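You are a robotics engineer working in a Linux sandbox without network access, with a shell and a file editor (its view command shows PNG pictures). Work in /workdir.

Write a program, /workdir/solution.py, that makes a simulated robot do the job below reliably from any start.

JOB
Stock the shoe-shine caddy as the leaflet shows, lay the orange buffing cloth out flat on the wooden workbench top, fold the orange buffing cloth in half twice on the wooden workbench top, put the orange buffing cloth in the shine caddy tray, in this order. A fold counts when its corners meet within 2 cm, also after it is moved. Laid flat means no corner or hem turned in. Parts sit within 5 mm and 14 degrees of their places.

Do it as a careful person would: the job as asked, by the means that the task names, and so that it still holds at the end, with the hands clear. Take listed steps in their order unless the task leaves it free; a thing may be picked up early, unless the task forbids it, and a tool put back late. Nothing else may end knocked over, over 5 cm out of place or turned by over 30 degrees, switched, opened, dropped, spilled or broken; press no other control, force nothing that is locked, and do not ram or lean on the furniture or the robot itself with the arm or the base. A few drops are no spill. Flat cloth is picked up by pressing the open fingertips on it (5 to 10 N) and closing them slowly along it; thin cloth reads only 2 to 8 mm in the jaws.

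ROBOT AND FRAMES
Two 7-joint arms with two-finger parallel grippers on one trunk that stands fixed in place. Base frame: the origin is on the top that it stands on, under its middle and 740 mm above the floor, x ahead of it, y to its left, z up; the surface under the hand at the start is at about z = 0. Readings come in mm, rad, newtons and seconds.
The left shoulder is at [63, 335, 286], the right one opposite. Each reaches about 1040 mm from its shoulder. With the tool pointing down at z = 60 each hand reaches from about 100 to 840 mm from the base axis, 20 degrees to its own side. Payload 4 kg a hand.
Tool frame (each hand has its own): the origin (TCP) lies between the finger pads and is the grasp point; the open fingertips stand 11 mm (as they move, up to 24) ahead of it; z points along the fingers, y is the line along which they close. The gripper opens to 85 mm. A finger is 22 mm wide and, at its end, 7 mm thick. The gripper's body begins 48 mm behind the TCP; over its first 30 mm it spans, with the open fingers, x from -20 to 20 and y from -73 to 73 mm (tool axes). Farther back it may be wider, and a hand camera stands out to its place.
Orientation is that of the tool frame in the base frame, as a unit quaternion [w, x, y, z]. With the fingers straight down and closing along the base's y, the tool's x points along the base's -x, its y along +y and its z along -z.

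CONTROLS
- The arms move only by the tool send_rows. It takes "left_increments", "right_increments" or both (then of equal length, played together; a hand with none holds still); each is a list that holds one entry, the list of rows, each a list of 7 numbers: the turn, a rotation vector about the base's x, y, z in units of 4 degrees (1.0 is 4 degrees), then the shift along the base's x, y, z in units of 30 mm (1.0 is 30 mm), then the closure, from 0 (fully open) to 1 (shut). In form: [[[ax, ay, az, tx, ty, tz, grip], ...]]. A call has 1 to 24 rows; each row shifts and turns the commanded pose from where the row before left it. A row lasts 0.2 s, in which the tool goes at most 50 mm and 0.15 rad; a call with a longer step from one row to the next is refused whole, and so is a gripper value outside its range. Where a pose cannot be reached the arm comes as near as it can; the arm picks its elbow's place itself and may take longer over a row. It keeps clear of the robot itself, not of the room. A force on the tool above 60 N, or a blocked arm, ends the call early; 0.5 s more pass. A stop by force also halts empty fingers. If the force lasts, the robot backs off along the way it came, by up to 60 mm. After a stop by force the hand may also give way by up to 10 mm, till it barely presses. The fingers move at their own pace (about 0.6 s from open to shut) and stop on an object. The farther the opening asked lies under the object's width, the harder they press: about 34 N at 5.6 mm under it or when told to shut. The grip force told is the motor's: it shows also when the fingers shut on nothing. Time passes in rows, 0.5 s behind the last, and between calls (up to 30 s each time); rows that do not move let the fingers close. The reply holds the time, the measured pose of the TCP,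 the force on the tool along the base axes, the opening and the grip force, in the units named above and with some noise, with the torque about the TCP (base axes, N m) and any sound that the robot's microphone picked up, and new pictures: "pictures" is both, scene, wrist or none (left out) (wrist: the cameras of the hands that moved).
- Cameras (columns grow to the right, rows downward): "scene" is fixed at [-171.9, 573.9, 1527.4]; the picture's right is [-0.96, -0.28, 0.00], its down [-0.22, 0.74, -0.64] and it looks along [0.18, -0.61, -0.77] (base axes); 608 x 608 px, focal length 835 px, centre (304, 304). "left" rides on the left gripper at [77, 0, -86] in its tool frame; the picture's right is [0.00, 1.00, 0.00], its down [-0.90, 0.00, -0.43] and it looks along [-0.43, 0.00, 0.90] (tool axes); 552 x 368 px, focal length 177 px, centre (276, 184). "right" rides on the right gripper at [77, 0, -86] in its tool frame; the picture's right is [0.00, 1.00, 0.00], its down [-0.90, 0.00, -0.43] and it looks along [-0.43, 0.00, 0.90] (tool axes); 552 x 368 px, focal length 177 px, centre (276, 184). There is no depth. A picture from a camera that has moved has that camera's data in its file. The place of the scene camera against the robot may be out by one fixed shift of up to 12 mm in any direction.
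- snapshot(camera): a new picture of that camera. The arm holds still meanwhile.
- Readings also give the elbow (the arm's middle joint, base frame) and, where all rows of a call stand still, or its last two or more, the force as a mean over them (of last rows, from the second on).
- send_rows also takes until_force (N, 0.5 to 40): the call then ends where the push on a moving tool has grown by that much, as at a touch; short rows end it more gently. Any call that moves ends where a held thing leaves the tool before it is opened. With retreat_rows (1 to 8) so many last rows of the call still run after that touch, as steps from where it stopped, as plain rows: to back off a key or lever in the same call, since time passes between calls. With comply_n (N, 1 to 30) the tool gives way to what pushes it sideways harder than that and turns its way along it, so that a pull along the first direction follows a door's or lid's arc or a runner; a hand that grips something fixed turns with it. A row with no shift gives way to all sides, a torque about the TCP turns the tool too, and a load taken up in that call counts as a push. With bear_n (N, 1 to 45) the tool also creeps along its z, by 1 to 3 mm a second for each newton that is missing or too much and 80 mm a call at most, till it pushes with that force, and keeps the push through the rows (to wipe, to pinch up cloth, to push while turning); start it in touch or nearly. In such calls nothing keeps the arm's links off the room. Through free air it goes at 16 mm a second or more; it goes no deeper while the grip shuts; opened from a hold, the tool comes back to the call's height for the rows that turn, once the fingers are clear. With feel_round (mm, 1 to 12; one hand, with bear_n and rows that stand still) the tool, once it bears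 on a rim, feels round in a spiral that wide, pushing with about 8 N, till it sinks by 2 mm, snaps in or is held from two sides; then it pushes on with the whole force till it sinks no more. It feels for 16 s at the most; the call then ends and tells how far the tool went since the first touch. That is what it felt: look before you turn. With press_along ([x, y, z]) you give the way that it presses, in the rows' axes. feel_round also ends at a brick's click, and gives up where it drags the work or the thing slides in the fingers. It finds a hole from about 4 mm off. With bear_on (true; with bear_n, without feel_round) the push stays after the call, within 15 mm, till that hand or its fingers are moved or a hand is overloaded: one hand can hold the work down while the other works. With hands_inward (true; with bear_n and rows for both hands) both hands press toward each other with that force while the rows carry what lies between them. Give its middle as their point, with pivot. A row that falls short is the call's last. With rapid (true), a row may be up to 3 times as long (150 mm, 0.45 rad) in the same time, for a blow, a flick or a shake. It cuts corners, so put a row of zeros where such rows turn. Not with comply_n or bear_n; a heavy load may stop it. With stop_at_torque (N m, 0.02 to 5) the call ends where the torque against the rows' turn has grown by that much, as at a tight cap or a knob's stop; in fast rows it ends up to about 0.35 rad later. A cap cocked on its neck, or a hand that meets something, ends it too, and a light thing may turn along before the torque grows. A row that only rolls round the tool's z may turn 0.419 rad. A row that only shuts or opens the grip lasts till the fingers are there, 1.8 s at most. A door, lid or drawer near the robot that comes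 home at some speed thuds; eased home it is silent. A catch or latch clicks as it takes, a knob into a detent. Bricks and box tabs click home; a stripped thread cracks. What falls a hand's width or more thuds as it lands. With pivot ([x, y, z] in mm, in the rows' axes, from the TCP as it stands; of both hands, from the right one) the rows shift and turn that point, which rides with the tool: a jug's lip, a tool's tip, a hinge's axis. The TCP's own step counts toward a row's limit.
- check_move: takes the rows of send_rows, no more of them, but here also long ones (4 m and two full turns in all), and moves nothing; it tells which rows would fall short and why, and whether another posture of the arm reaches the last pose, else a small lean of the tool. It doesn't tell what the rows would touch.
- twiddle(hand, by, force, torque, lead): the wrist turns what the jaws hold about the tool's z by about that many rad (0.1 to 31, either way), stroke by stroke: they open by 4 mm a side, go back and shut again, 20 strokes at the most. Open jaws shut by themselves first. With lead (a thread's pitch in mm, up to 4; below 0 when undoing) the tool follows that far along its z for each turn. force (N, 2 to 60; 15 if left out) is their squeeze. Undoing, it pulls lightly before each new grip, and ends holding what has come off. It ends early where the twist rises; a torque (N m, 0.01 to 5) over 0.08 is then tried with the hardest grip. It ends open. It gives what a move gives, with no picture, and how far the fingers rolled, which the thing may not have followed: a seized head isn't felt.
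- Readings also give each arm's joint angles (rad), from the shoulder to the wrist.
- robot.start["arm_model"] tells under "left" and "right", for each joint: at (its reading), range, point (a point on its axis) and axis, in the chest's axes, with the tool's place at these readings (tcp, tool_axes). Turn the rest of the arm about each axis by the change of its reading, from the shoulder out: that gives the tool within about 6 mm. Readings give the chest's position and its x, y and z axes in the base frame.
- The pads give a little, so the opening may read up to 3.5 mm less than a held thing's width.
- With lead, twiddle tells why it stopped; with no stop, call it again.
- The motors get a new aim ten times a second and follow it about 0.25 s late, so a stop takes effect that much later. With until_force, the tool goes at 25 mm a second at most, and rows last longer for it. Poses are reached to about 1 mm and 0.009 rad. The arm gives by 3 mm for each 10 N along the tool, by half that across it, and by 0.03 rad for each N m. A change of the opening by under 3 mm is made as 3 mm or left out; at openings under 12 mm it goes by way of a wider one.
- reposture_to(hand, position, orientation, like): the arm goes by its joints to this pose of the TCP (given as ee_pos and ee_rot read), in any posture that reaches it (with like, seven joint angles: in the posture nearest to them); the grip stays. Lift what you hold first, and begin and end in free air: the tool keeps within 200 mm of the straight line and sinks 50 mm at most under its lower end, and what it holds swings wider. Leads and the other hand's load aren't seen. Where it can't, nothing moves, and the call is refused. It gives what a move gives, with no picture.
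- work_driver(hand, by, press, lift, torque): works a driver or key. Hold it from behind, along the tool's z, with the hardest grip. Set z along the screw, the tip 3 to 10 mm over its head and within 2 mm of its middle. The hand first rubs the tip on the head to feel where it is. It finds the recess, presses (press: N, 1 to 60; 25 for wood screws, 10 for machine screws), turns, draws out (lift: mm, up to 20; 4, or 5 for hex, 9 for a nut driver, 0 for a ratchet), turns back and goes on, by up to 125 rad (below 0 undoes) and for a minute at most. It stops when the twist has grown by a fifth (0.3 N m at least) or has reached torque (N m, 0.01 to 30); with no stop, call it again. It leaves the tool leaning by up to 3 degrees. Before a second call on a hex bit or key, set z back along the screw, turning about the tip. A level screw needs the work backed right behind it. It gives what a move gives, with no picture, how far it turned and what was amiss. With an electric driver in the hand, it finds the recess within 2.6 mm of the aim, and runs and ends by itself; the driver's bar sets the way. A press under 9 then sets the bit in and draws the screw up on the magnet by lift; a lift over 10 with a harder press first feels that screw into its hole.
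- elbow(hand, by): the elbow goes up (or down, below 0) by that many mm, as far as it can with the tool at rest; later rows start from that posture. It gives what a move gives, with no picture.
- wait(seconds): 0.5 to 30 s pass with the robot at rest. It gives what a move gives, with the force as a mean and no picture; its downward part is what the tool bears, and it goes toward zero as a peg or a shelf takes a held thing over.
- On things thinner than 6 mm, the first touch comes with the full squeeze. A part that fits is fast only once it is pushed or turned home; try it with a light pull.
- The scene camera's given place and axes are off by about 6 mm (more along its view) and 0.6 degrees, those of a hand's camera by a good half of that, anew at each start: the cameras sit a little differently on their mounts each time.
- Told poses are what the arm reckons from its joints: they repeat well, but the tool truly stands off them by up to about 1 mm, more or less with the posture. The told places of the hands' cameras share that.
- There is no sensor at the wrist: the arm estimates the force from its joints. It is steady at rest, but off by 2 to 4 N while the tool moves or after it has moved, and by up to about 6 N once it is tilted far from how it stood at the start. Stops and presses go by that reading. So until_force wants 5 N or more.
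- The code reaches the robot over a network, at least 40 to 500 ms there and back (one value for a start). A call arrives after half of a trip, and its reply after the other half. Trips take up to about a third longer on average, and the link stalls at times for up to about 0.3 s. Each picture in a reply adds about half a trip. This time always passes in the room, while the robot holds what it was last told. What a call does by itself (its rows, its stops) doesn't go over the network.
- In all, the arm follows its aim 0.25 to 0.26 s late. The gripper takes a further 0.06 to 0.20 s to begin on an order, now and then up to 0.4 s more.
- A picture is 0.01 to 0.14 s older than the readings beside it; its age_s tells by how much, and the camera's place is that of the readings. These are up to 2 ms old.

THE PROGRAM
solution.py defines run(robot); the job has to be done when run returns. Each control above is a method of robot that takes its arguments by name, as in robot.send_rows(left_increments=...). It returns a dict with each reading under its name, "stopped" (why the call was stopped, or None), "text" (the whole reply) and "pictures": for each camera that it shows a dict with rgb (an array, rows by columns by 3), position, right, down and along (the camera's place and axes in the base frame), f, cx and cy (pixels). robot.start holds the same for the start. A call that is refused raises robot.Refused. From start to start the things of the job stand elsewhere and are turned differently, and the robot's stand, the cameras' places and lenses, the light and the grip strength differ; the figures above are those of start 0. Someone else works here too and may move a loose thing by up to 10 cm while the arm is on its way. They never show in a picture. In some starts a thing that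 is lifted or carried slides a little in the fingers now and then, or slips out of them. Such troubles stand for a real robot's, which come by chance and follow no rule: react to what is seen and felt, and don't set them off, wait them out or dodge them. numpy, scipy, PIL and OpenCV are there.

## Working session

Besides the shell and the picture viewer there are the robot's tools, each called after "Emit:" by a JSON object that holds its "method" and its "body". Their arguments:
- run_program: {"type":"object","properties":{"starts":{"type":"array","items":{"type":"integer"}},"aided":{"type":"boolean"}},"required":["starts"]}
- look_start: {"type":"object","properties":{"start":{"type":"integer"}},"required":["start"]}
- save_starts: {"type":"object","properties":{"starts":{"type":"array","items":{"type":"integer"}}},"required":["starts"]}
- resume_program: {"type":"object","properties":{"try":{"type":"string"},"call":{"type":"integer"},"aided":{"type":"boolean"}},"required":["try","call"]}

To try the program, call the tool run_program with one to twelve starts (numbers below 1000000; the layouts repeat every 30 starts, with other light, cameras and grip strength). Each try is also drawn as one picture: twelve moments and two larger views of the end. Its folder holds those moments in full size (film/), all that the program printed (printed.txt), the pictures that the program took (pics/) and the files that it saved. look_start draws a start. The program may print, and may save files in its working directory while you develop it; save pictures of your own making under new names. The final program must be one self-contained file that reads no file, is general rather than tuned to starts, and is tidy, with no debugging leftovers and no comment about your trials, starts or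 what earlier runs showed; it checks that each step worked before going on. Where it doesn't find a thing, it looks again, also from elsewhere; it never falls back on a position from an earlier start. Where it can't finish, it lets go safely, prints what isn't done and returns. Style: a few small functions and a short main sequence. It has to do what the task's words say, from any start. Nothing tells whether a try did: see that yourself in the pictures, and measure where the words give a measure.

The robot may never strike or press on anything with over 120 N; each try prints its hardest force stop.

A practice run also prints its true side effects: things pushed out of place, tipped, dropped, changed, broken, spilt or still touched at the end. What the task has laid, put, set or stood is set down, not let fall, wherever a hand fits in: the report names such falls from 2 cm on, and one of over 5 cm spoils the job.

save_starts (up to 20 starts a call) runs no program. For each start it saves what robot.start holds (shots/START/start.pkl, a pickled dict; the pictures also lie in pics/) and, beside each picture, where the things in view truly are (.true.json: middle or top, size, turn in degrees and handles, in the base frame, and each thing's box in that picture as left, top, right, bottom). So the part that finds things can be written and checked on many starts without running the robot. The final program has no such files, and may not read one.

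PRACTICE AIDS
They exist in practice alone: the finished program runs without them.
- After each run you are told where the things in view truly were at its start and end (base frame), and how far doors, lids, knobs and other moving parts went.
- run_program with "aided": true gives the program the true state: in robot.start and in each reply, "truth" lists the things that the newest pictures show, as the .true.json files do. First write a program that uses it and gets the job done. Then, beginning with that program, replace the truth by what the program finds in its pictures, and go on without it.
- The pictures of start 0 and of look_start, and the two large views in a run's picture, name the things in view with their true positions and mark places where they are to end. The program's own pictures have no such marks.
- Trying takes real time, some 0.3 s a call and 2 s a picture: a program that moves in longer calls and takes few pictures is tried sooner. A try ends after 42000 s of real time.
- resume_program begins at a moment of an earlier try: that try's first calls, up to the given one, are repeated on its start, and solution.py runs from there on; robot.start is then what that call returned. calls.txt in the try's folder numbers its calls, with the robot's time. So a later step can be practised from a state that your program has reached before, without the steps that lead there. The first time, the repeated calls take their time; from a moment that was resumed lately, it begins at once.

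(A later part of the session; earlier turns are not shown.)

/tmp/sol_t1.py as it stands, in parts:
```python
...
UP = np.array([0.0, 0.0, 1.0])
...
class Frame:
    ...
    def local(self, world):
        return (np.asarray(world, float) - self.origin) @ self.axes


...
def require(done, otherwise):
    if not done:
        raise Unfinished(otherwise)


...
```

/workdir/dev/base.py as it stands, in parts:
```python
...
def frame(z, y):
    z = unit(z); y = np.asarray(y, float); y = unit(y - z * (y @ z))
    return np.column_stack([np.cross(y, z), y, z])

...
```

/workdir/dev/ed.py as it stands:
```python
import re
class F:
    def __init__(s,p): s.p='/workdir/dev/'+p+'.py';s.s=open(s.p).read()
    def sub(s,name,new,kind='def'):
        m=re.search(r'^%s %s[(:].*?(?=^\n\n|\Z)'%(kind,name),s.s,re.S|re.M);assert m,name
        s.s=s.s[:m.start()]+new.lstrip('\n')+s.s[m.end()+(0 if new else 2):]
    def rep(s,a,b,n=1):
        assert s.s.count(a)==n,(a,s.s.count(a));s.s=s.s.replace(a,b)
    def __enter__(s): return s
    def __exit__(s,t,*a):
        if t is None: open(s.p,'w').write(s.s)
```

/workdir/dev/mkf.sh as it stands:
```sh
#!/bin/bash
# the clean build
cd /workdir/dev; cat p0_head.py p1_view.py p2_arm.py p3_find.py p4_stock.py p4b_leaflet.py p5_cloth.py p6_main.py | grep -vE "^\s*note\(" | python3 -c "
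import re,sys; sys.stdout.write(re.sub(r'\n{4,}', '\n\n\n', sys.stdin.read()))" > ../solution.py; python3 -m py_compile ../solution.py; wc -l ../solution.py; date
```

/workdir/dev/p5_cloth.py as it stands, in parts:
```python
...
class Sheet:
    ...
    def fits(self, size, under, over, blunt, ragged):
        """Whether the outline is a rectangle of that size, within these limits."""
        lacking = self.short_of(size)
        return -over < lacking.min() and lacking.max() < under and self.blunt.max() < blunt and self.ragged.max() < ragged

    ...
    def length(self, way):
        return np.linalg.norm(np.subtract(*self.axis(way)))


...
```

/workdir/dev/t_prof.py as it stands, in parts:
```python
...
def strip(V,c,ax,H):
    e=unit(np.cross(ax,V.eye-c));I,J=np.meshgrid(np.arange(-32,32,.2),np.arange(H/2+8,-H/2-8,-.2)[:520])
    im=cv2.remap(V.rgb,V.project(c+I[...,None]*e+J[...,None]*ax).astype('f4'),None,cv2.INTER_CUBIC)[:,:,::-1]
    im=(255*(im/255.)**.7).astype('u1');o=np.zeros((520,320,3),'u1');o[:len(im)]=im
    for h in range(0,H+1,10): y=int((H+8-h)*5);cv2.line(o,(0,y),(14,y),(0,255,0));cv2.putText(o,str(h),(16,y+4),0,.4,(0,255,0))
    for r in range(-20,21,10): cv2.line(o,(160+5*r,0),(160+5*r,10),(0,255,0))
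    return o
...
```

```bash
cd /workdir/dev; python3 - <<'E'
from ed import F
with F('p5_cloth') as f:
    f.rep("""    miss = 2 * packet.length(frame.axes[:, 0]) - strip.length(np.cross(hems, UP))
    require(-16 < miss < 12 and packet.fits(""","""    miss, dragged = 2 * packet.length(frame.axes[:, 0]) - strip.length(np.cross(hems, UP)), -behind - frame.local(packet.corners)[:, 0].min()
    require(-16 < miss < 12 and dragged < 19 and packet.fits(""")
E
grep -n "dragged" p5_cloth.py; cd ..; bash dev/mkf.sh; cd dev; python3 lint.py; cat lint.py | head -40; cat t_all.py | head -60
```

```text
775:    miss, dragged = 2 * packet.length(frame.axes[:, 0]) - strip.length(np.cross(hems, UP)), -behind - frame.local(packet.corners)[:, 0].min()
776:    require(-16 < miss < 12 and dragged < 19 and packet.fits([SHORT / 2, LONG / 2], 18, 10, 12, 11), 'the corners of the second fold do not meet')
2036 ../solution.py
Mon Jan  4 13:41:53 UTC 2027
unused top []
unknown set() longest 155
import ast,re,builtins
s=open('/workdir/solution.py').read(); t=ast.parse(s)
for n in ast.walk(t):
    if isinstance(n,(ast.FunctionDef,ast.ClassDef)) and len(re.findall(r'\b'+n.name+r'\b',s))<2 and n.name!='run': print('unused',n.name)
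    if isinstance(n,ast.FunctionDef):
        st={x.id for x in ast.walk(n) if isinstance(x,ast.Name) and isinstance(x.ctx,ast.Store)}|{a.arg for a in n.args.args}; ld={x.id for x in ast.walk(n) if isinstance(x,ast.Name) and isinstance(x.ctx,ast.Load)}
        if st-ld-{'_','self'}: print(n.name,st-ld-{'_','self'})
top={x.id for n in t.body if isinstance(n,ast.Assign) for x in ast.walk(n) if isinstance(x,ast.Name) and isinstance(x.ctx,ast.Store)}|{a.asname or a.name for n in t.body if isinstance(n,(ast.Import,ast.ImportFrom)) for a in n.names}
print('unused top',[k for k in top if len(re.findall(r'\b'+k+r'\b',s))<2])
known=top|set(dir(builtins))|{x.id for x in ast.walk(t) if isinstance(x,ast.Name) and isinstance(x.ctx,ast.Store)}|{x.arg for x in ast.walk(t) if isinstance(x,ast.arg)}|{n.name for n in ast.walk(t) if isinstance(n,(ast.FunctionDef,ast.ClassDef,ast.ExceptHandler))}
print('unknown',{x.id for x in ast.walk(t) if isinstance(x,ast.Name)}-known, 'longest',max(map(len,s.split('\n'))))
# whole-run smoke test of solution.py with an ideal cloth: python3 t_all.py N [stock]
import sys
s=open('/workdir/solution.py').read()+'''
import time,os,sys
C={'n':0}
def _rect(F,a,b,w): C['K']=F.world([[a,-w,3],[b,-w,3],[b,w,3],[a,w,3]])
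_lay,_slide,_take,_stock=lay_down,slide,take_by_faces,stock
def lay_down(c,*a):
    r=_lay(c,*a); C['n']+=1; n=C['n']
    if c.size: _rect(c.lane,14-c.size[0],14,c.size[1]/2*(0.8 if not C.get('bad') else 1)); C['bad']=1; C['s']=c.size
    else: _rect(c.lane,*((-260,0,80) if n==1 else (-240,17,138) if n==2 else (-298,17,147)))
    return r
def slide(h,b,m,o,w):
    p,t=_slide(h,b,m,o,w); C['K']=(C['K']-m*[1,1,0])@turn((bearing(t)-bearing(o))*UP).T+p*[1,1,0]; print('slide',np.round(b.brink.local(p)),[np.round(b.brink.local(x.pos)) for x in h]); return p,t
def take_by_faces(h,*a): _rect(C['b'].brink,25-C['s'][1],25-C['s'][1]/2,C['s'][0]/2); return _take(h,*a)
def find_cloth(h,b,g,height=525):
    C['b']=b; look_down(h,b,g,height)
    if 'K' not in C: _rect(Frame(*b.caddy.world([-370,140,0])[:2],b.caddy.yaw+1.5),-150,0,70)
    if abs(g[2]-18)<.01: _rect(Frame(*g[:2],b.caddy.yaw),-75,75,75)
    K=C['K']
    if C['n'] in (3,4): K=np.r_[[K[0]+18*unit(K[3]-K[0]),K[0]+18*unit(K[1]-K[0])],K[1:]]
    return Sheet(np.concatenate([np.linspace(K[k-1],K[k],int(np.linalg.norm(K[k]-K[k-1])/2),endpoint=False) for k in range(len(K))]))
def _say(f):
    def g(*a,**k): r=f(*a,**k); print(f.__name__,k,len(r) if isinstance(r,list) else ''); return r
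    return g
unroll,uncurl,tug,spreads,drags=map(_say,(unroll,uncurl,tug,spreads,drags))
_tip=tip_height
def tip_height(*a):
    _tip(*a); C['t']=C.get('t',0)+1; print('tip look',np.round(a[0][1].pos),np.round(a[0][1].rot[2,2],2)); return 20*(C['t']==2)
def look_for_leaflet(h,b,g): b.furnish(g,b.parts)
def stock(h,b,k):
    if len(sys.argv)>2 and not C.get('st'):
        C['st']=1; os.environ['GAP']='53'
        try: _stock(h,b,k)
        finally: os.environ['GAP']='4'
    b.furnish(b.leaflet,[Part(k,b.caddy.world(k.well),UP) for k in KINDS])
'''
n=sys.argv[1]; open(f'/tmp/sol_t{n}.py','w').write(s)
exec(open('/workdir/dev/mock.py').read().replace('/workdir/solution.py',f'/tmp/sol_t{n}.py').replace('/tmp/mock','/tmp/mock'+n))
if 'class Spy' in s: print('\n'.join(l[:80] for l in open('log.txt').read().split('\n') if not l.startswith(('  wipe','  at','near','close','held',' plan','  down'))))
```

```bash
cd /workdir/dev; (timeout 400 python3 t_all.py 1 > /tmp/s1.txt 2>&1 &  timeout 400 python3 t_all.py 2 > /tmp/s2.txt 2>&1 & wait); tail -8 /tmp/s1.txt; tail -8 /tmp/s2.txt; grep -n "note\|CTX\|open(\|pickle\|import" ../solution.py | head -20
```

```text
tip look [ 549. -121.   70.] -0.9
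tip look [ 365. -121.   70.] -0.9
slide [-347.    0.    0.] [array([-394., -336.,  430.]), array([-347.,    0.,  310.])]
slide [-122.   -0.    0.] [array([-72.,  -5., 310.]), array([-349.,  314.,  390.])]
slide [-195.    0.    0.] [array([-195.,    0.,  310.]), array([-349.,  314.,  390.])]
slide [-76.  -0.   0.] [array([-76.,  -5., 310.]), array([-349.,  314.,  390.])]
The caddy is stocked, and the folded cloth lies in its tray.
calls 406 cpu 72
tip look [402.  26.  70.] -0.9
slide [-357.    0.    0.] [array([-357.,    0.,  310.]), array([-179.,  102.,  390.])]
slide [-132.   -0.    0.] [array([-368., -405.,  430.]), array([-82.,   9., 310.])]
slide [-260.   -0.    0.] [array([-264.,    2.,  310.]), array([-179.,  102.,  390.])]
slide [-260.   -0.    0.] [array([-368., -405.,  430.]), array([-260.,    5.,  310.])]
slide [-76.   0.   0.] [array([-368., -405.,  430.]), array([-76.,   9., 310.])]
The caddy is stocked, and the folded cloth lies in its tray.
calls 419 cpu 72
5:from contextlib import suppress
6:from itertools import combinations, permutations, product, takewhile
8:import cv2
9:import numpy as np
10:from scipy import ndimage
11:from scipy.spatial.transform import Rotation
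926:def note_parts(bench, views, near=None, mistaken=()):
943:            note_parts(bench, views, mistaken=mistaken)
960:        note_parts(bench, views, middle)
1590:def stroke_open(carry):
1609:    if done and carry.pressed and stroke_open(carry):
```

```bash
cd /workdir; cp solution.py dev/clean077.py; ls; ls tries 2>/dev/null | tail -5
```

```text
__pycache__
dev
pics
runs
shots
solution.py
start0
view
```

Emit:
{"method": "run_program", "body": {"starts": [101,102,103,104,105,106,107,108,109,110,111,112], "aided": false}}

```text
start 101: the program ran to its end; ended at 1628 s after 682 calls; force stops 0; side effects: none; picture: runs/077_start101/film.png
truly, at the start (base frame, mm): black polish tin middle [46.0, -776.0, 21.0], turned -132.0 degrees; tan polish tin middle [220.0, -779.0, 20.0], turned 137.0 degrees; leather cream bottle middle [117.0, -712.0, 48.0], turned -90.0 degrees; polish dauber middle [209.0, -682.0, 55.0], turned -142.0 degrees; orange buffing cloth middle [231.0, -113.0, 19.0], its own corners [[185.0, -88.0, 1.0], [132.0, -158.0, 12.0], [264.0, -84.0, 14.0], [299.0, -24.0, 7.0]], 22% lying open; wooden workbench top top [340.0, -340.0, 0.0], turned -90.0 degrees; shine caddy tray top [181.0, -535.0, 18.0], turned -90.0 degrees; caddy leaflet middle [441.0, -433.0, 133.0], turned -89.0 degrees; blue work t-shirt middle [482.0, 143.0, 44.0], its own corners (two of the hem, then the upper outer ends) [[388.0, 135.0, 4.0], [492.0, 162.0, 2.0], [401.0, 14.0, 12.0], [413.0, 202.0, 1.0]], the middle of its top edge [592.0, 111.0, 4.0], 12% lying open; wooden shine caddy middle [145.0, -535.0, 28.0], turned -90.0 degrees; shining board middle [145.0, -590.0, 6.0], turned -90.0 degrees
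truly, at the end (base frame, mm): black polish tin middle [34.0, -461.0, 30.0], turned -31.0 degrees; tan polish tin middle [35.0, -525.0, 30.0], turned 15.0 degrees; leather cream bottle middle [36.0, -579.0, 54.0], turned -99.0 degrees; polish dauber middle [36.0, -621.0, 61.0], turned 178.0 degrees; orange buffing cloth middle [183.0, -541.0, 23.0], its own corners [[253.0, -604.0, 42.0], [251.0, -608.0, 45.0], [254.0, -609.0, 38.0], [245.0, -603.0, 19.0]], 26% lying open; wooden workbench top top [340.0, -340.0, 0.0], turned -90.0 degrees; shine caddy tray top [181.0, -535.0, 18.0], turned -90.0 degrees; caddy leaflet middle [454.0, -436.0, 133.0], turned -81.0 degrees; blue work t-shirt middle [482.0, 143.0, 44.0], its own corners (two of the hem, then the upper outer ends) [[388.0, 135.0, 4.0], [492.0, 162.0, 2.0], [401.0, 14.0, 12.0], [413.0, 202.0, 1.0]], the middle of its top edge [592.0, 111.0, 4.0], 12% lying open
The caddy is stocked, and the folded cloth lies in its tray.

start 102: the program ran to its end; ended at 4277 s after 1639 calls; force stops 0; side effects: none; picture: runs/077_start102/film.png
truly, at the start (base frame, mm): black polish tin middle [459.0, -760.0, 24.0], turned -45.0 degrees; tan polish tin middle [552.0, -647.0, 24.0], turned 9.0 degrees; leather cream bottle middle [560.0, -793.0, 36.0], turned -106.0 degrees; polish dauber middle [691.0, -554.0, 13.0], turned -67.0 degrees; orange buffing cloth middle [217.0, -225.0, 23.0], its own corners [[162.0, -225.0, 1.0], [164.0, -310.0, 12.0], [217.0, -160.0, 25.0], [189.0, -111.0, 1.0]], 21% lying open; wooden workbench top top [410.0, -283.0, 0.0], turned -45.0 degrees; shine caddy tray top [436.0, -533.0, 18.0], turned -45.0 degrees; caddy leaflet middle [441.0, -165.0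, 133.0], turned -45.0 degrees; wooden shine caddy middle [410.0, -558.0, 28.0], turned -45.0 degrees; shining board middle [449.0, -597.0, 6.0], turned -45.0 degrees
truly, at the end (base frame, mm): black polish tin middle [280.0, -584.0, 30.0], turned -45.0 degrees; tan polish tin middle [325.0, -629.0, 30.0], turned -11.0 degrees; leather cream bottle middle [364.0, -667.0, 54.0], turned -116.0 degrees; polish dauber middle [395.0, -698.0, 61.0], turned 49.0 degrees; orange buffing cloth middle [438.0, -524.0, 23.0], its own corners [[433.0, -424.0, 26.0], [433.0, -428.0, 27.0], [435.0, -419.0, 19.0], [441.0, -425.0, 26.0]], 26% lying open; wooden workbench top top [410.0, -283.0, 0.0], turned -45.0 degrees; shine caddy tray top [436.0, -533.0, 18.0], turned -45.0 degrees; caddy leaflet middle [449.0, -170.0, 133.0], turned -45.0 degrees; blue work t-shirt middle [169.0, 159.0, 44.0], its own corners (two of the hem, then the upper outer ends) [[108.0, 87.0, 4.0], [163.0, 180.0, 2.0], [203.0, 11.0, 12.0], [78.0, 152.0, 1.0]], the middle of its top edge [270.0, 214.0, 4.0], 12% lying open
Beginning again, since the four corners did not come up together.
Beginning again, since the cloth does not lie neatly in the tray.
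The caddy is stocked, and the folded cloth lies in its tray.

start 103: the program ran to its end; ended at 1447 s after 644 calls; force stops 0; side effects: none; picture: runs/077_start103/film.png
truly, at the start (base frame, mm): black polish tin middle [-7.0, -694.0, 24.0], turned 161.0 degrees; tan polish tin middle [200.0, -712.0, 24.0], turned -90.0 degrees; leather cream bottle middle [135.0, -785.0, 36.0], turned -176.0 degrees; polish dauber middle [261.0, -750.0, 55.0], turned -116.0 degrees; orange buffing cloth middle [148.0, -151.0, 22.0], its own corners [[98.0, -114.0, 1.0], [46.0, -181.0, 14.0], [187.0, -109.0, 22.0], [185.0, -49.0, 1.0]], 21% lying open; wooden workbench top top [340.0, -340.0, 0.0], turned -90.0 degrees; shine caddy tray top [181.0, -535.0, 18.0], turned -90.0 degrees; blue work t-shirt middle [482.0, 143.0, 44.0], its own corners (two of the hem, then the upper outer ends) [[388.0, 135.0, 4.0], [492.0, 161.0, 2.0], [401.0, 14.0, 12.0], [413.0, 202.0, 1.0]], the middle of its top edge [592.0, 111.0, 4.0], 12% lying open; shining board middle [145.0, -590.0, 6.0], turned -90.0 degrees; wooden shine caddy middle [145.0, -535.0, 28.0], turned -90.0 degrees; caddy leaflet middle [461.0, -346.0, 133.0], turned -93.0 degrees
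truly, at the end (base frame, mm): black polish tin middle [35.0, -461.0, 30.0], turned 141.0 degrees; tan polish tin middle [35.0, -525.0, 30.0], turned -80.0 degrees; leather cream bottle middle [36.0, -579.0, 54.0], turned 164.0 degrees; polish dauber middle [35.0, -621.0, 61.0], turned -166.0 degrees; orange buffing cloth middle [187.0, -535.0, 22.0], its own corners [[261.0, -467.0, 37.0], [257.0, -462.0, 19.0], [257.0, -460.0, 24.0], [257.0, -461.0, 26.0]], 27% lying open; wooden workbench top top [340.0, -340.0, 0.0], turned -90.0 degrees; shine caddy tray top [181.0, -535.0, 18.0], turned -90.0 degrees; caddy leaflet middle [478.0, -349.0, 133.0], turned -80.0 degrees; blue work t-shirt middle [482.0, 143.0, 44.0], its own corners (two of the hem, then the upper outer ends) [[388.0, 135.0, 4.0], [492.0, 161.0, 2.0], [401.0, 14.0, 12.0], [413.0, 202.0, 1.0]], the middle of its top edge [592.0, 111.0, 4.0], 12% lying open
The caddy is stocked, and the folded cloth lies in its tray.

start 104: the program ran to its end; ended at 1338 s after 601 calls; force stops 0; side effects: none; picture: runs/077_start104/film.png
truly, at the start (base frame, mm): black polish tin middle [37.0, -775.0, 21.0], turned 145.0 degrees; tan polish tin middle [148.0, -704.0, 24.0], turned -91.0 degrees; leather cream bottle middle [178.0, -834.0, 18.0], turned -179.0 degrees; polish dauber middle [269.0, -810.0, 13.0], turned 177.0 degrees; orange buffing cloth middle [194.0, -175.0, 22.0], its own corners [[150.0, -145.0, 1.0], [88.0, -205.0, 17.0], [286.0, -167.0, 1.0], [268.0, -118.0, 1.0]], 23% lying open; wooden workbench top top [340.0, -340.0, 0.0], turned -90.0 degrees; shine caddy tray top [181.0, -535.0, 18.0], turned -90.0 degrees; shining board middle [145.0, -590.0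, 6.0], turned -90.0 degrees; wooden shine caddy middle [145.0, -535.0, 28.0], turned -90.0 degrees; blue work t-shirt middle [482.0, 143.0, 44.0], its own corners (two of the hem, then the upper outer ends) [[388.0, 135.0, 4.0], [492.0, 162.0, 2.0], [401.0, 14.0, 12.0], [413.0, 202.0, 1.0]], the middle of its top edge [592.0, 111.0, 4.0], 12% lying open; caddy leaflet middle [494.0, -370.0, 133.0], turned -85.0 degrees
truly, at the end (base frame, mm): black polish tin middle [36.0, -462.0, 30.0], turned -106.0 degrees; tan polish tin middle [34.0, -526.0, 30.0], turned -115.0 degrees; leather cream bottle middle [35.0, -579.0, 54.0], turned 54.0 degrees; polish dauber middle [35.0, -622.0, 61.0], turned 13.0 degrees; orange buffing cloth middle [187.0, -531.0, 23.0], its own corners [[257.0, -457.0, 33.0], [257.0, -460.0, 37.0], [251.0, -459.0, 45.0], [249.0, -471.0, 26.0]], 26% lying open; wooden workbench top top [340.0, -340.0, 0.0], turned -90.0 degrees; shine caddy tray top [181.0, -535.0, 18.0], turned -90.0 degrees; caddy leaflet middle [499.0, -372.0, 133.0], turned -78.0 degrees; blue work t-shirt middle [482.0, 143.0, 44.0], its own corners (two of the hem, then the upper outer ends) [[388.0, 135.0, 4.0], [492.0, 162.0, 2.0], [401.0, 14.0, 12.0], [413.0, 202.0, 1.0]], the middle of its top edge [592.0, 111.0, 4.0], 12% lying open
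The caddy is stocked, and the folded cloth lies in its tray.

start 105: the program ran to its end; ended at 1423 s after 639 calls; force stops 0; side effects: none; picture: runs/077_start105/film.png
truly, at the start (base frame, mm): black polish tin middle [68.0, -743.0, 24.0], turned 48.0 degrees; tan polish tin middle [200.0, -712.0, 24.0], turned -90.0 degrees; leather cream bottle middle [169.0, -784.0, 36.0], turned 28.0 degrees; polish dauber middle [270.0, -712.0, 55.0], turned -90.0 degrees; orange buffing cloth middle [143.0, -162.0, 21.0], its own corners [[107.0, -132.0, 1.0], [48.0, -178.0, 21.0], [184.0, -113.0, 8.0], [175.0, -56.0, 1.0]], 19% lying open; wooden workbench top top [340.0, -340.0, 0.0], turned -90.0 degrees; shine caddy tray top [181.0, -535.0, 18.0], turned -90.0 degrees; blue work t-shirt middle [482.0, 143.0, 44.0], its own corners (two of the hem, then the upper outer ends) [[388.0, 135.0, 4.0], [492.0, 162.0, 2.0], [401.0, 14.0, 12.0], [413.0, 202.0, 1.0]], the middle of its top edge [592.0, 111.0, 4.0], 12% lying open; shining board middle [145.0, -590.0, 6.0], turned -90.0 degrees; wooden shine caddy middle [145.0, -535.0, 28.0], turned -90.0 degrees; caddy leaflet middle [444.0, -335.0, 133.0], turned -86.0 degrees
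truly, at the end (base frame, mm): black polish tin middle [35.0, -459.0, 30.0], turned 18.0 degrees; tan polish tin middle [35.0, -523.0, 30.0], turned -120.0 degrees; leather cream bottle middle [35.0, -578.0, 54.0], turned 6.0 degrees; polish dauber middle [35.0, -621.0, 61.0], turned -130.0 degrees; orange buffing cloth middle [188.0, -533.0, 22.0], its own corners [[254.0, -460.0, 28.0], [255.0, -455.0, 23.0], [254.0, -453.0, 22.0], [257.0, -460.0, 19.0]], 26% lying open; wooden workbench top top [340.0, -340.0, 0.0], turned -90.0 degrees; shine caddy tray top [181.0, -535.0, 18.0], turned -90.0 degrees; caddy leaflet middle [454.0, -335.0, 133.0], turned -79.0 degrees; blue work t-shirt middle [482.0, 143.0, 44.0], its own corners (two of the hem, then the upper outer ends) [[388.0, 135.0, 4.0], [492.0, 162.0, 2.0], [401.0, 14.0, 12.0], [413.0, 202.0, 1.0]], the middle of its top edge [592.0, 111.0, 4.0], 12% lying open
The caddy is stocked, and the folded cloth lies in its tray.

start 106: the program ran to its end; ended at 1409 s after 629 calls; force stops 0; side effects: none; picture: runs/077_start106/film.png
truly, at the start (base frame, mm): black polish tin middle [5.0, -728.0, 24.0], turned 28.0 degrees; tan polish tin middle [222.0, -789.0, 18.0], turned -169.0 degrees; leather cream bottle middle [140.0, -740.0, 48.0], turned 37.0 degrees; polish dauber middle [343.0, -697.0, 13.0], turned 70.0 degrees; orange buffing cloth middle [180.0, -225.0, 17.0], its own corners [[135.0, -202.0, 1.0], [79.0, -242.0, 12.0], [243.0, -198.0, 2.0], [244.0, -142.0, 11.0]], 25% lying open; wooden workbench top top [340.0, -340.0, 0.0], turned -90.0 degrees; shine caddy tray top [181.0, -535.0, 18.0], turned -90.0 degrees; shining board middle [145.0, -590.0,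 6.0], turned -90.0 degrees; wooden shine caddy middle [145.0, -535.0, 28.0], turned -90.0 degrees; blue work t-shirt middle [482.0, 143.0, 44.0], its own corners (two of the hem, then the upper outer ends) [[388.0, 135.0, 4.0], [492.0, 161.0, 2.0], [401.0, 14.0, 12.0], [413.0, 202.0, 1.0]], the middle of its top edge [592.0, 111.0, 4.0], 12% lying open; caddy leaflet middle [458.0, -356.0, 133.0], turned -102.0 degrees
truly, at the end (base frame, mm): black polish tin middle [34.0, -459.0, 30.0], turned 9.0 degrees; tan polish tin middle [34.0, -525.0, 30.0], turned 72.0 degrees; leather cream bottle middle [34.0, -577.0, 54.0], turned 27.0 degrees; polish dauber middle [33.0, -621.0, 61.0], turned 32.0 degrees; orange buffing cloth middle [190.0, -533.0, 22.0], its own corners [[259.0, -460.0, 25.0], [260.0, -454.0, 22.0], [258.0, -463.0, 21.0], [259.0, -460.0, 19.0]], 26% lying open; wooden workbench top top [340.0, -340.0, 0.0], turned -90.0 degrees; shine caddy tray top [180.0, -534.0, 18.0], turned -90.0 degrees; caddy leaflet middle [469.0, -367.0, 133.0], turned -99.0 degrees; blue work t-shirt middle [482.0, 143.0, 44.0], its own corners (two of the hem, then the upper outer ends) [[388.0, 135.0, 4.0], [492.0, 161.0, 2.0], [401.0, 14.0, 12.0], [413.0, 202.0, 1.0]], the middle of its top edge [592.0, 111.0, 4.0], 12% lying open
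The caddy is stocked, and the folded cloth lies in its tray.

start 107: the program ran to its end; ended at 2231 s after 987 calls; force stops 0; side effects: none; picture: runs/077_start107/film.png
truly, at the start (base frame, mm): black polish tin middle [16.0, -763.0, 24.0], turned 69.0 degrees; tan polish tin middle [176.0, -726.0, 24.0], turned -78.0 degrees; leather cream bottle middle [206.0, -790.0, 36.0], turned 85.0 degrees; polish dauber middle [276.0, -687.0, 55.0], turned -23.0 degrees; orange buffing cloth middle [196.0, -159.0, 20.0], its own corners [[146.0, -133.0, 1.0], [102.0, -197.0, 27.0], [236.0, -111.0, 12.0], [240.0, -68.0, 1.0]], 22% lying open; wooden workbench top top [340.0, -340.0, 0.0], turned -90.0 degrees; shine caddy tray top [181.0, -535.0, 18.0], turned -90.0 degrees; caddy leaflet middle [465.0, -317.0, 133.0], turned -99.0 degrees; blue work t-shirt middle [482.0, 143.0, 44.0], its own corners (two of the hem, then the upper outer ends) [[388.0, 135.0, 4.0], [492.0, 161.0, 2.0], [401.0, 14.0, 12.0], [413.0, 202.0, 1.0]], the middle of its top edge [592.0, 111.0, 4.0], 12% lying open; wooden shine caddy middle [145.0, -535.0, 28.0], turned -90.0 degrees; shining board middle [145.0, -590.0, 6.0], turned -90.0 degrees
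truly, at the end (base frame, mm): black polish tin middle [36.0, -461.0, 30.0], turned 40.0 degrees; tan polish tin middle [38.0, -525.0, 30.0], turned -117.0 degrees; leather cream bottle middle [37.0, -580.0, 54.0], turned 66.0 degrees; polish dauber middle [37.0, -621.0, 61.0], turned -72.0 degrees; orange buffing cloth middle [191.0, -535.0, 23.0], its own corners [[258.0, -459.0, 20.0], [262.0, -460.0, 28.0], [260.0, -457.0, 22.0], [259.0, -462.0, 21.0]], 26% lying open; wooden workbench top top [340.0, -340.0, 0.0], turned -90.0 degrees; shine caddy tray top [183.0, -534.0, 18.0], turned -90.0 degrees; caddy leaflet middle [481.0, -324.0, 133.0], turned -87.0 degrees; blue work t-shirt middle [482.0, 143.0, 44.0], its own corners (two of the hem, then the upper outer ends) [[388.0, 135.0, 4.0], [492.0, 161.0, 2.0], [401.0, 14.0, 12.0], [413.0, 202.0, 1.0]], the middle of its top edge [592.0, 111.0, 4.0], 12% lying open
The caddy is stocked, and the folded cloth lies in its tray.

start 108: the program ran to its end; ended at 1579 s after 718 calls; force stops 0; side effects: none; picture: runs/077_start108/film.png
truly, at the start (base frame, mm): black polish tin middle [-20.0, -729.0, 21.0], turned -40.0 degrees; tan polish tin middle [163.0, -695.0, 24.0], turned -104.0 degrees; leather cream bottle middle [128.0, -834.0, 18.0], turned 0.0 degrees; polish dauber middle [270.0, -712.0, 55.0], turned -90.0 degrees; orange buffing cloth middle [185.0, -99.0, 23.0], its own corners [[138.0, -50.0, 1.0], [86.0, -121.0, 24.0], [198.0, -61.0, 40.0], [239.0, 8.0, 10.0]], 20% lying open; wooden workbench top top [340.0, -340.0, 0.0], turned -90.0 degrees; shine caddy tray top [181.0, -535.0, 18.0], turned -90.0 degrees; caddy leaflet middle [471.0, -348.0, 133.0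], turned -101.0 degrees; blue work t-shirt middle [482.0, 143.0, 44.0], its own corners (two of the hem, then the upper outer ends) [[388.0, 135.0, 4.0], [492.0, 161.0, 2.0], [401.0, 14.0, 12.0], [413.0, 202.0, 1.0]], the middle of its top edge [592.0, 111.0, 4.0], 12% lying open; wooden shine caddy middle [145.0, -535.0, 28.0], turned -90.0 degrees; shining board middle [145.0, -590.0, 6.0], turned -90.0 degrees
truly, at the end (base frame, mm): black polish tin middle [36.0, -461.0, 30.0], turned -167.0 degrees; tan polish tin middle [36.0, -525.0, 30.0], turned -133.0 degrees; leather cream bottle middle [36.0, -580.0, 54.0], turned 166.0 degrees; polish dauber middle [36.0, -623.0, 61.0], turned -141.0 degrees; orange buffing cloth middle [191.0, -537.0, 22.0], its own corners [[257.0, -465.0, 36.0], [258.0, -460.0, 19.0], [257.0, -458.0, 21.0], [233.0, -491.0, 22.0]], 26% lying open; wooden workbench top top [340.0, -340.0, 0.0], turned -90.0 degrees; shine caddy tray top [181.0, -535.0, 18.0], turned -90.0 degrees; caddy leaflet middle [488.0, -351.0, 133.0], turned -86.0 degrees; blue work t-shirt middle [482.0, 143.0, 44.0], its own corners (two of the hem, then the upper outer ends) [[388.0, 135.0, 4.0], [492.0, 161.0, 2.0], [401.0, 14.0, 12.0], [413.0, 202.0, 1.0]], the middle of its top edge [592.0, 111.0, 4.0], 12% lying open
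The caddy is stocked, and the folded cloth lies in its tray.

start 109: the program ran to its end; ended at 5231 s after 2161 calls; force stops 0; side effects: none; picture: runs/077_start109/film.png
truly, at the start (base frame, mm): black polish tin middle [31.0, -778.0, 20.0], turned 160.0 degrees; tan polish tin middle [200.0, -712.0, 24.0], turned -90.0 degrees; leather cream bottle middle [135.0, -814.0, 18.0], turned -178.0 degrees; polish dauber middle [287.0, -758.0, 55.0], turned 102.0 degrees; orange buffing cloth middle [151.0, -139.0, 23.0], its own corners [[107.0, -133.0, 1.0], [49.0, -183.0, 19.0], [201.0, -117.0, 1.0], [185.0, -20.0, 9.0]], 21% lying open; wooden workbench top top [340.0, -340.0, 0.0], turned -90.0 degrees; shine caddy tray top [181.0, -535.0, 18.0], turned -90.0 degrees; caddy leaflet middle [458.0, -284.0, 133.0], turned -88.0 degrees; blue work t-shirt middle [482.0, 143.0, 44.0], its own corners (two of the hem, then the upper outer ends) [[388.0, 135.0, 4.0], [492.0, 161.0, 2.0], [401.0, 14.0, 12.0], [413.0, 202.0, 1.0]], the middle of its top edge [592.0, 111.0, 4.0], 12% lying open; wooden shine caddy middle [145.0, -535.0, 28.0], turned -90.0 degrees; shining board middle [145.0, -590.0, 6.0], turned -90.0 degrees
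truly, at the end (base frame, mm): black polish tin middle [34.0, -462.0, 30.0], turned -101.0 degrees; tan polish tin middle [35.0, -524.0, 30.0], turned -162.0 degrees; leather cream bottle middle [34.0, -578.0, 54.0], turned 25.0 degrees; polish dauber middle [35.0, -622.0, 61.0], turned 63.0 degrees; orange buffing cloth middle [183.0, -541.0, 23.0], its own corners [[255.0, -613.0, 26.0], [227.0, -581.0, 23.0], [257.0, -610.0, 35.0], [250.0, -615.0, 19.0]], 26% lying open; wooden workbench top top [340.0, -340.0, 0.0], turned -90.0 degrees; shine caddy tray top [181.0, -535.0, 18.0], turned -90.0 degrees; caddy leaflet middle [463.0, -289.0, 133.0], turned -87.0 degrees; blue work t-shirt middle [482.0, 143.0, 44.0], its own corners (two of the hem, then the upper outer ends) [[388.0, 135.0, 4.0], [492.0, 161.0, 2.0], [401.0, 14.0, 12.0], [413.0, 202.0, 1.0]], the middle of its top edge [592.0, 111.0, 4.0], 12% lying open
Beginning again, since the four corners did not come up together.
Beginning again, since the corners of the first fold do not meet.
The caddy is stocked, and the folded cloth lies in its tray.

start 110: the program ran to its end; ended at 1842 s after 713 calls; force stops 0; side effects: none; picture: runs/077_start110/film.png
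truly, at the start (base frame, mm): black polish tin middle [-5.0, -778.0, 20.0], turned 65.0 degrees; tan polish tin middle [221.0, -803.0, 12.0], turned 92.0 degrees; leather cream bottle middle [83.0, -828.0, 18.0], turned -178.0 degrees; polish dauber middle [289.0, -758.0, 55.0], turned -20.0 degrees; orange buffing cloth middle [151.0, -175.0, 18.0], its own corners [[106.0, -151.0, 1.0], [48.0, -219.0, 15.0], [199.0, -143.0, 1.0], [197.0, -69.0, 9.0]], 25% lying open; wooden workbench top top [340.0, -340.0, 0.0], turned -90.0 degrees; shine caddy tray top [181.0, -535.0, 18.0], turned -90.0 degrees; blue work t-shirt middle [482.0, 143.0, 44.0], its own corners (two of the hem, then the upper outer ends) [[388.0, 135.0, 4.0], [492.0, 161.0, 2.0], [401.0, 14.0, 12.0], [413.0, 202.0, 1.0]], the middle of its top edge [592.0, 111.0, 4.0], 12% lying open; shining board middle [145.0, -590.0, 6.0], turned -90.0 degrees; wooden shine caddy middle [145.0, -535.0, 28.0], turned -90.0 degrees; caddy leaflet middle [477.0, -379.0, 133.0], turned -73.0 degrees
truly, at the end (base frame, mm): black polish tin middle [34.0, -461.0, 30.0], turned 147.0 degrees; tan polish tin middle [35.0, -524.0, 30.0], turned 45.0 degrees; leather cream bottle middle [35.0, -578.0, 54.0], turned -116.0 degrees; polish dauber middle [35.0, -622.0, 61.0], turned -60.0 degrees; orange buffing cloth middle [189.0, -542.0, 24.0], its own corners [[263.0, -611.0, 19.0], [260.0, -609.0, 31.0], [263.0, -612.0, 34.0], [262.0, -613.0, 35.0]], 26% lying open; wooden workbench top top [340.0, -340.0, 0.0], turned -90.0 degrees; shine caddy tray top [181.0, -535.0, 18.0], turned -90.0 degrees; caddy leaflet middle [478.0, -382.0, 133.0], turned -73.0 degrees; blue work t-shirt middle [482.0, 143.0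, 44.0], its own corners (two of the hem, then the upper outer ends) [[388.0, 135.0, 4.0], [492.0, 161.0, 2.0], [401.0, 14.0, 12.0], [413.0, 202.0, 1.0]], the middle of its top edge [592.0, 111.0, 4.0], 12% lying open
The caddy is stocked, and the folded cloth lies in its tray.

start 111: the program ran to its end; ended at 1320 s after 540 calls; force stops 0; side effects: none; picture: runs/077_start111/film.png
truly, at the start (base frame, mm): black polish tin middle [24.0, -713.0, 24.0], turned -113.0 degrees; tan polish tin middle [155.0, -806.0, 12.0], turned -138.0 degrees; leather cream bottle middle [131.0, -726.0, 48.0], turned -124.0 degrees; polish dauber middle [266.0, -763.0, 55.0], turned 104.0 degrees; orange buffing cloth middle [173.0, -132.0, 22.0], its own corners [[136.0, -119.0, 1.0], [77.0, -175.0, 22.0], [217.0, -112.0, 1.0], [169.0, -21.0, 1.0]], 20% lying open; wooden workbench top top [340.0, -340.0, 0.0], turned -90.0 degrees; shine caddy tray top [181.0, -535.0, 18.0], turned -90.0 degrees; caddy leaflet middle [470.0, -405.0, 133.0], turned -94.0 degrees; blue work t-shirt middle [482.0, 143.0, 44.0], its own corners (two of the hem, then the upper outer ends) [[388.0, 135.0, 4.0], [492.0, 161.0, 2.0], [401.0, 14.0, 12.0], [413.0, 202.0, 1.0]], the middle of its top edge [592.0, 111.0, 4.0], 12% lying open; wooden shine caddy middle [145.0, -535.0, 28.0], turned -90.0 degrees
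truly, at the end (base frame, mm): black polish tin middle [34.0, -461.0, 30.0], turned -143.0 degrees; tan polish tin middle [34.0, -524.0, 30.0], turned -167.0 degrees; leather cream bottle middle [35.0, -579.0, 54.0], turned -140.0 degrees; polish dauber middle [35.0, -622.0, 61.0], turned 64.0 degrees; orange buffing cloth middle [186.0, -540.0, 22.0], its own corners [[258.0, -605.0, 30.0], [260.0, -616.0, 27.0], [254.0, -616.0, 24.0], [249.0, -617.0, 19.0]], 26% lying open; wooden workbench top top [340.0, -340.0, 0.0], turned -90.0 degrees; shine caddy tray top [181.0, -535.0, 18.0], turned -90.0 degrees; caddy leaflet middle [476.0, -412.0, 133.0], turned -93.0 degrees; blue work t-shirt middle [482.0, 143.0, 44.0], its own corners (two of the hem, then the upper outer ends) [[388.0, 135.0, 4.0], [492.0, 161.0, 2.0], [401.0, 14.0, 12.0], [413.0, 202.0, 1.0]], the middle of its top edge [592.0, 111.0, 4.0], 12% lying open
The caddy is stocked, and the folded cloth lies in its tray.

start 112: the program ran to its end; ended at 1731 s after 735 calls; force stops 0; side effects: none; picture: runs/077_start112/film.png
truly, at the start (base frame, mm): black polish tin middle [448.0, -778.0, 24.0], turned -119.0 degrees; tan polish tin middle [599.0, -757.0, 12.0], turned -88.0 degrees; leather cream bottle middle [584.0, -638.0, 48.0], turned 113.0 degrees; polish dauber middle [651.0, -592.0, 55.0], turned 32.0 degrees; orange buffing cloth middle [240.0, -199.0, 20.0], its own corners [[186.0, -208.0, 1.0], [181.0, -283.0, 24.0], [269.0, -125.0, 1.0], [225.0, -86.0, 18.0]], 22% lying open; wooden workbench top top [410.0, -283.0, 0.0], turned -45.0 degrees; shine caddy tray top [436.0, -533.0, 18.0], turned -45.0 degrees; caddy leaflet middle [437.0, -163.0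, 133.0], turned -50.0 degrees; wooden shine caddy middle [410.0, -558.0, 28.0], turned -45.0 degrees; shining board middle [449.0, -597.0, 6.0], turned -45.0 degrees
truly, at the end (base frame, mm): black polish tin middle [281.0, -583.0, 30.0], turned -119.0 degrees; tan polish tin middle [326.0, -629.0, 30.0], turned -108.0 degrees; leather cream bottle middle [363.0, -667.0, 54.0], turned 92.0 degrees; polish dauber middle [394.0, -697.0, 61.0], turned 13.0 degrees; orange buffing cloth middle [442.0, -525.0, 22.0], its own corners [[430.0, -418.0, 19.0], [430.0, -431.0, 23.0], [431.0, -427.0, 21.0], [438.0, -462.0, 23.0]], 27% lying open; wooden workbench top top [410.0, -283.0, 0.0], turned -45.0 degrees; shine caddy tray top [436.0, -533.0, 18.0], turned -45.0 degrees; caddy leaflet middle [496.0, -176.0, 133.0], turned -42.0 degrees; shining board middle [449.0, -597.0, 6.0], turned -45.0 degrees; wooden shine caddy middle [410.0, -558.0, 28.0], turned -45.0 degrees; blue work t-shirt middle [169.0, 159.0, 44.0], its own corners (two of the hem, then the upper outer ends) [[108.0, 87.0, 4.0], [163.0, 180.0, 2.0], [203.0, 11.0, 12.0], [78.0, 152.0, 1.0]], the middle of its top edge [270.0, 214.0, 4.0], 12% lying open
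Not done: the leaflet cannot be slid to its place.
```

```bash
cd /workdir; cd dev; cat un.py us.py ug.py uv.py rp.py fin72.py
```

```text
# un.py RUN : sheets from the pictures of an un-aided run
from lib import *
for d in sorted(glob.glob(f'/workdir/runs/{sys.argv[1]}_start*')):
    n=int(d.split('start')[1]); hands,b=bench_of(2 if n%30 in LAYOUT_B else 1)
    calls=[l.split() for l in open(d+'/calls.txt') if l[0].isdigit()]; T={int(c[0]):(float(c[1]),c[3]) for c in calls}
    snaps=[k for k in sorted(T) if T[k][1]=='snapshot']; files=sorted([f for f in glob.glob(d+'/pics/*_right.json') if '/000_' not in f],key=lambda f:int(f.split('/')[-1].split('_')[0]))
    out=[]; V=[]
    for k,f in zip(snaps,files):
        p={a:np.array(v) if isinstance(v,list) else v for a,v in json.load(open(f)).items()}; p['rgb']=cv2.imread(f[:-4]+'png')[:,:,::-1].copy()
        rot=np.array([p['right'],p['down'],p['along']]).T@np.array([[0,1,0],[-.903,0,-.43],[-.43,0,.903]]); pos=p['position']-rot@[77,0,-86]
        if len(V)<3: V.append(View(p,pos,rot,85,np.zeros(6))); b.wood=wood_tone(V); continue
        if T[k-1][1]!='reposture_to' and abs(p['position'][2]-525)>6: continue
        v=View(p,pos,rot,36,np.zeros(6)); ring=cloth_outline(v,b)
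        if ring is None: continue
        S=Sheet(ring); N=260; s=1.7 if p['position'][2]>450 else 1.1
        I,J=np.meshgrid(np.arange(N),np.arange(N)); X=np.stack([(I-N/2)*s,(N/2-J)*s,I*0],-1)@b.caddy.axes.T+S.middle
        out.append(dict(call=k,t=T[k][0],ring=ring,h=p['position'][2],file=f,im=sample(p['rgb'],v.project(X))[:,:,::-1].copy(),kinds=''.join(T[j][1][0] for j in range(([0]+snaps)[snaps.index(k)]+1,k))))
    pickle.dump(out,open(f'/tmp/un_{sys.argv[1]}_{n}.pkl','wb'))
    print(n,len(out),' '.join((f'[{i}]' if i%10==0 else '')+str(round(100*area_of(e['ring'])/CLOTH**2)) for i,e in enumerate(out)))
# us.py RUN [starts]: action sequences of an un-aided run: action share/lacking/blunt
from lib import *
import re
for f in sorted(glob.glob(f'/tmp/un_{sys.argv[1]}_*.pkl')):
    n=f[:-4].split('_')[-1]
    if sys.argv[2:] and n not in sys.argv[2:]: continue
    out=[]
    for i,e in enumerate(pickle.load(open(f,'rb'))):
        S=Sheet(e['ring']); runs=[len(x) for x in re.findall('c([se]+)',e['kinds'])]
        a=f'\n  [{i}]S' if runs and max(runs)>=15 else ''.join(map(str,runs))+':' if runs else '='
        if a=='=' and out: a=out.pop()[0]
        out.append((a,f'{100*S.share:.0f}'+(f'/{S.lacking.max():.0f}/{S.blunt.max():.0f}' if S.share>.75 else '')))
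    print(n,' '.join(a+b for a,b in out).replace('\n  ',''))
# ug.py out cols scale RUN:start:first:last
from lib import *
ims=[]; cols=int(sys.argv[2]); sc=float(sys.argv[3])
for a in sys.argv[4:]:
    R,n,i0,i1=a.split(':'); D=pickle.load(open(f'/tmp/un_{R}_{n}.pkl','rb'))
    for i in range(int(i0),min(int(i1)+1,len(D))):
        im=cv2.resize(D[i]['im'],None,fx=sc,fy=sc,interpolation=cv2.INTER_AREA if sc<1 else cv2.INTER_CUBIC)
        cv2.putText(im,f"{i}:{round(100*area_of(D[i]['ring'])/CLOTH**2)}",(2,im.shape[0]-4),0,.45,(255,255,255),1); ims.append(im)
ims+=[ims[0]*0]*(-len(ims)%cols); cv2.imwrite(sys.argv[1],np.vstack([np.hstack(ims[i:i+cols]) for i in range(0,len(ims),cols)]))
from lib import *
def view_of(e,gap=36):
    f=e['file']; p={a:np.array(v) if isinstance(v,list) else v for a,v in json.load(open(f)).items()}; p['rgb']=cv2.imread(f[:-4]+'png')[:,:,::-1].copy()
    rot=np.array([p['right'],p['down'],p['along']]).T@np.array([[0,1,0],[-.903,0,-.43],[-.43,0,.903]]); pos=p['position']-rot@[77,0,-86]
    return View(p,pos,rot,gap,np.zeros(6))
def seq(R,n): return pickle.load(open(f'/tmp/un_{R}_{n}.pkl','rb'))
# views of an un-aided run with the calibrated mount
from lib import *
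def views_of(run,n):
    d=f'/workdir/runs/{run}_start{n}'
    files=sorted([f for f in glob.glob(d+'/pics/*_right.json') if '/000_' not in f],key=lambda f:int(f.split('/')[-1].split('_')[0]))
    st=Stub(n); h=Hand(st,'right'); p0=st.start['pictures']['right']; A=np.array([p0[a] for a in ('right','down','along')])@h.rot; off=(p0['position']-h.pos)@h.rot
    class L:
        mount=np.zeros(6)
        def __len__(s): return len(files)
        def __call__(s,k,gap=85):
            f=files[k-1]; p={a:np.array(v) if isinstance(v,list) else v for a,v in json.load(open(f)).items()}; p['rgb']=cv2.imread(f[:-4]+'png')[:,:,::-1].copy()
            rot=np.array([p['right'],p['down'],p['along']]).T@A; pos=p['position']-rot@off
            return View(p,pos,rot,gap,s.mount)
    L.files=files; return L()
def surveyed(run,n):
    V=views_of(run,n); hands=[Hand(Stub(n),s) for s in ('left','right')]
    for k in range(3,7):
        views=[V(i+1) for i in range(k)]; wood=wood_tone(views); caddy=find_caddy(views,wood); leaflet=caddy and find_leaflet(views,wood,caddy.yaw)
        if leaflet: break
    V.mount,caddy,q=calibrate([V(k+1+i) for i in range(4)],caddy); views=[V(i+1) for i in range(k)]; V.q=q; V.first=k+5
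    return V,hands,Bench(hands,views,wood,caddy,find_leaflet(views,wood,caddy.yaw) or leaflet)
def fr(F): return F and (r1(F.origin[:2]),r1(np.degrees(wrapped(F.yaw))))
def grid(ims,cols,out):
    ims=ims+[ims[0]*0]*(-len(ims)%cols); cv2.imwrite(out,np.vstack([np.hstack(ims[i:i+cols]) for i in range(0,len(ims),cols)]))
def drawn(v,pts=None):
    im=v.picture['rgb'][:,:,::-1].copy()
    for p in v.project(pts) if pts is not None else []: cv2.circle(im,tuple(int(x) for x in p.round()),0,(0,255,0),-1)
    return im
import numpy as np
K={87:[[254.0, -457.0, 24.0], [240.0, -455.0, 33.0], [252.0, -456.0, 36.0], [251.0, -456.0, 24.0]],
88:[[262.0, -607.0, 28.0], [260.0, -606.0, 29.0], [252.0, -617.0, 19.0], [252.0, -617.0, 24.0]],
90:[[255.0, -458.0, 28.0], [252.0, -458.0, 19.0], [254.0, -460.0, 19.0], [250.0, -474.0, 38.0]],
91:[[253.0, -614.0, 26.0], [246.0, -607.0, 28.0], [255.0, -614.0, 22.0], [257.0, -614.0, 24.0]],
92:[[433.0, -429.0, 32.0], [432.0, -432.0, 28.0], [431.0, -422.0, 28.0], [424.0, -425.0, 19.0]],
93:[[255.0, -461.0, 26.0], [232.0, -488.0, 23.0], [257.0, -460.0, 27.0], [261.0, -465.0, 19.0]],
94:[[259.0, -609.0, 24.0], [257.0, -616.0, 24.0], [254.0, -614.0, 29.0], [259.0, -613.0, 19.0]],
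95:[[242.0, -608.0, 27.0], [239.0, -618.0, 26.0], [260.0, -617.0, 27.0], [255.0, -619.0, 25.0]],
96:[[431.0, -422.0, 29.0], [437.0, -427.0, 19.0], [422.0, -428.0, 35.0], [425.0, -424.0, 28.0]],
97:[[258.0, -451.0, 26.0], [263.0, -462.0, 24.0], [264.0, -458.0, 22.0], [252.0, -456.0, 32.0]]}
for n,k in K.items():
    k=np.array(k); d=k[:,None]-k; print(n,'3D %.1f xy %.1f from mean %.1f'%(np.linalg.norm(d,axis=-1).max(),np.linalg.norm(d[...,:2],axis=-1).max(),np.linalg.norm(k-k.mean(0),axis=1).max()))
```

Emit:
{"method": "save_starts", "body": {"starts": [101,102,103,104,105,106,107,108,109,110,111,112]}}

```text
shots/101: start.pkl, pics/000_scene.true.json, pics/000_right.true.json, pics/000_left.true.json
shots/102: start.pkl, pics/000_scene.true.json, pics/000_right.true.json, pics/000_left.true.json
shots/103: start.pkl, pics/000_scene.true.json, pics/000_right.true.json, pics/000_left.true.json
shots/104: start.pkl, pics/000_scene.true.json, pics/000_right.true.json, pics/000_left.true.json
shots/105: start.pkl, pics/000_scene.true.json, pics/000_right.true.json, pics/000_left.true.json
shots/106: start.pkl, pics/000_scene.true.json, pics/000_right.true.json, pics/000_left.true.json
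shots/107: start.pkl, pics/000_scene.true.json, pics/000_right.true.json, pics/000_left.true.json
shots/108: start.pkl, pics/000_scene.true.json, pics/000_right.true.json, pics/000_left.true.json
shots/109: start.pkl, pics/000_scene.true.json, pics/000_right.true.json, pics/000_left.true.json
shots/110: start.pkl, pics/000_scene.true.json, pics/000_right.true.json, pics/000_left.true.json
shots/111: start.pkl, pics/000_scene.true.json, pics/000_right.true.json, pics/000_left.true.json
shots/112: start.pkl, pics/000_scene.true.json, pics/000_right.true.json, pics/000_left.true.json
```

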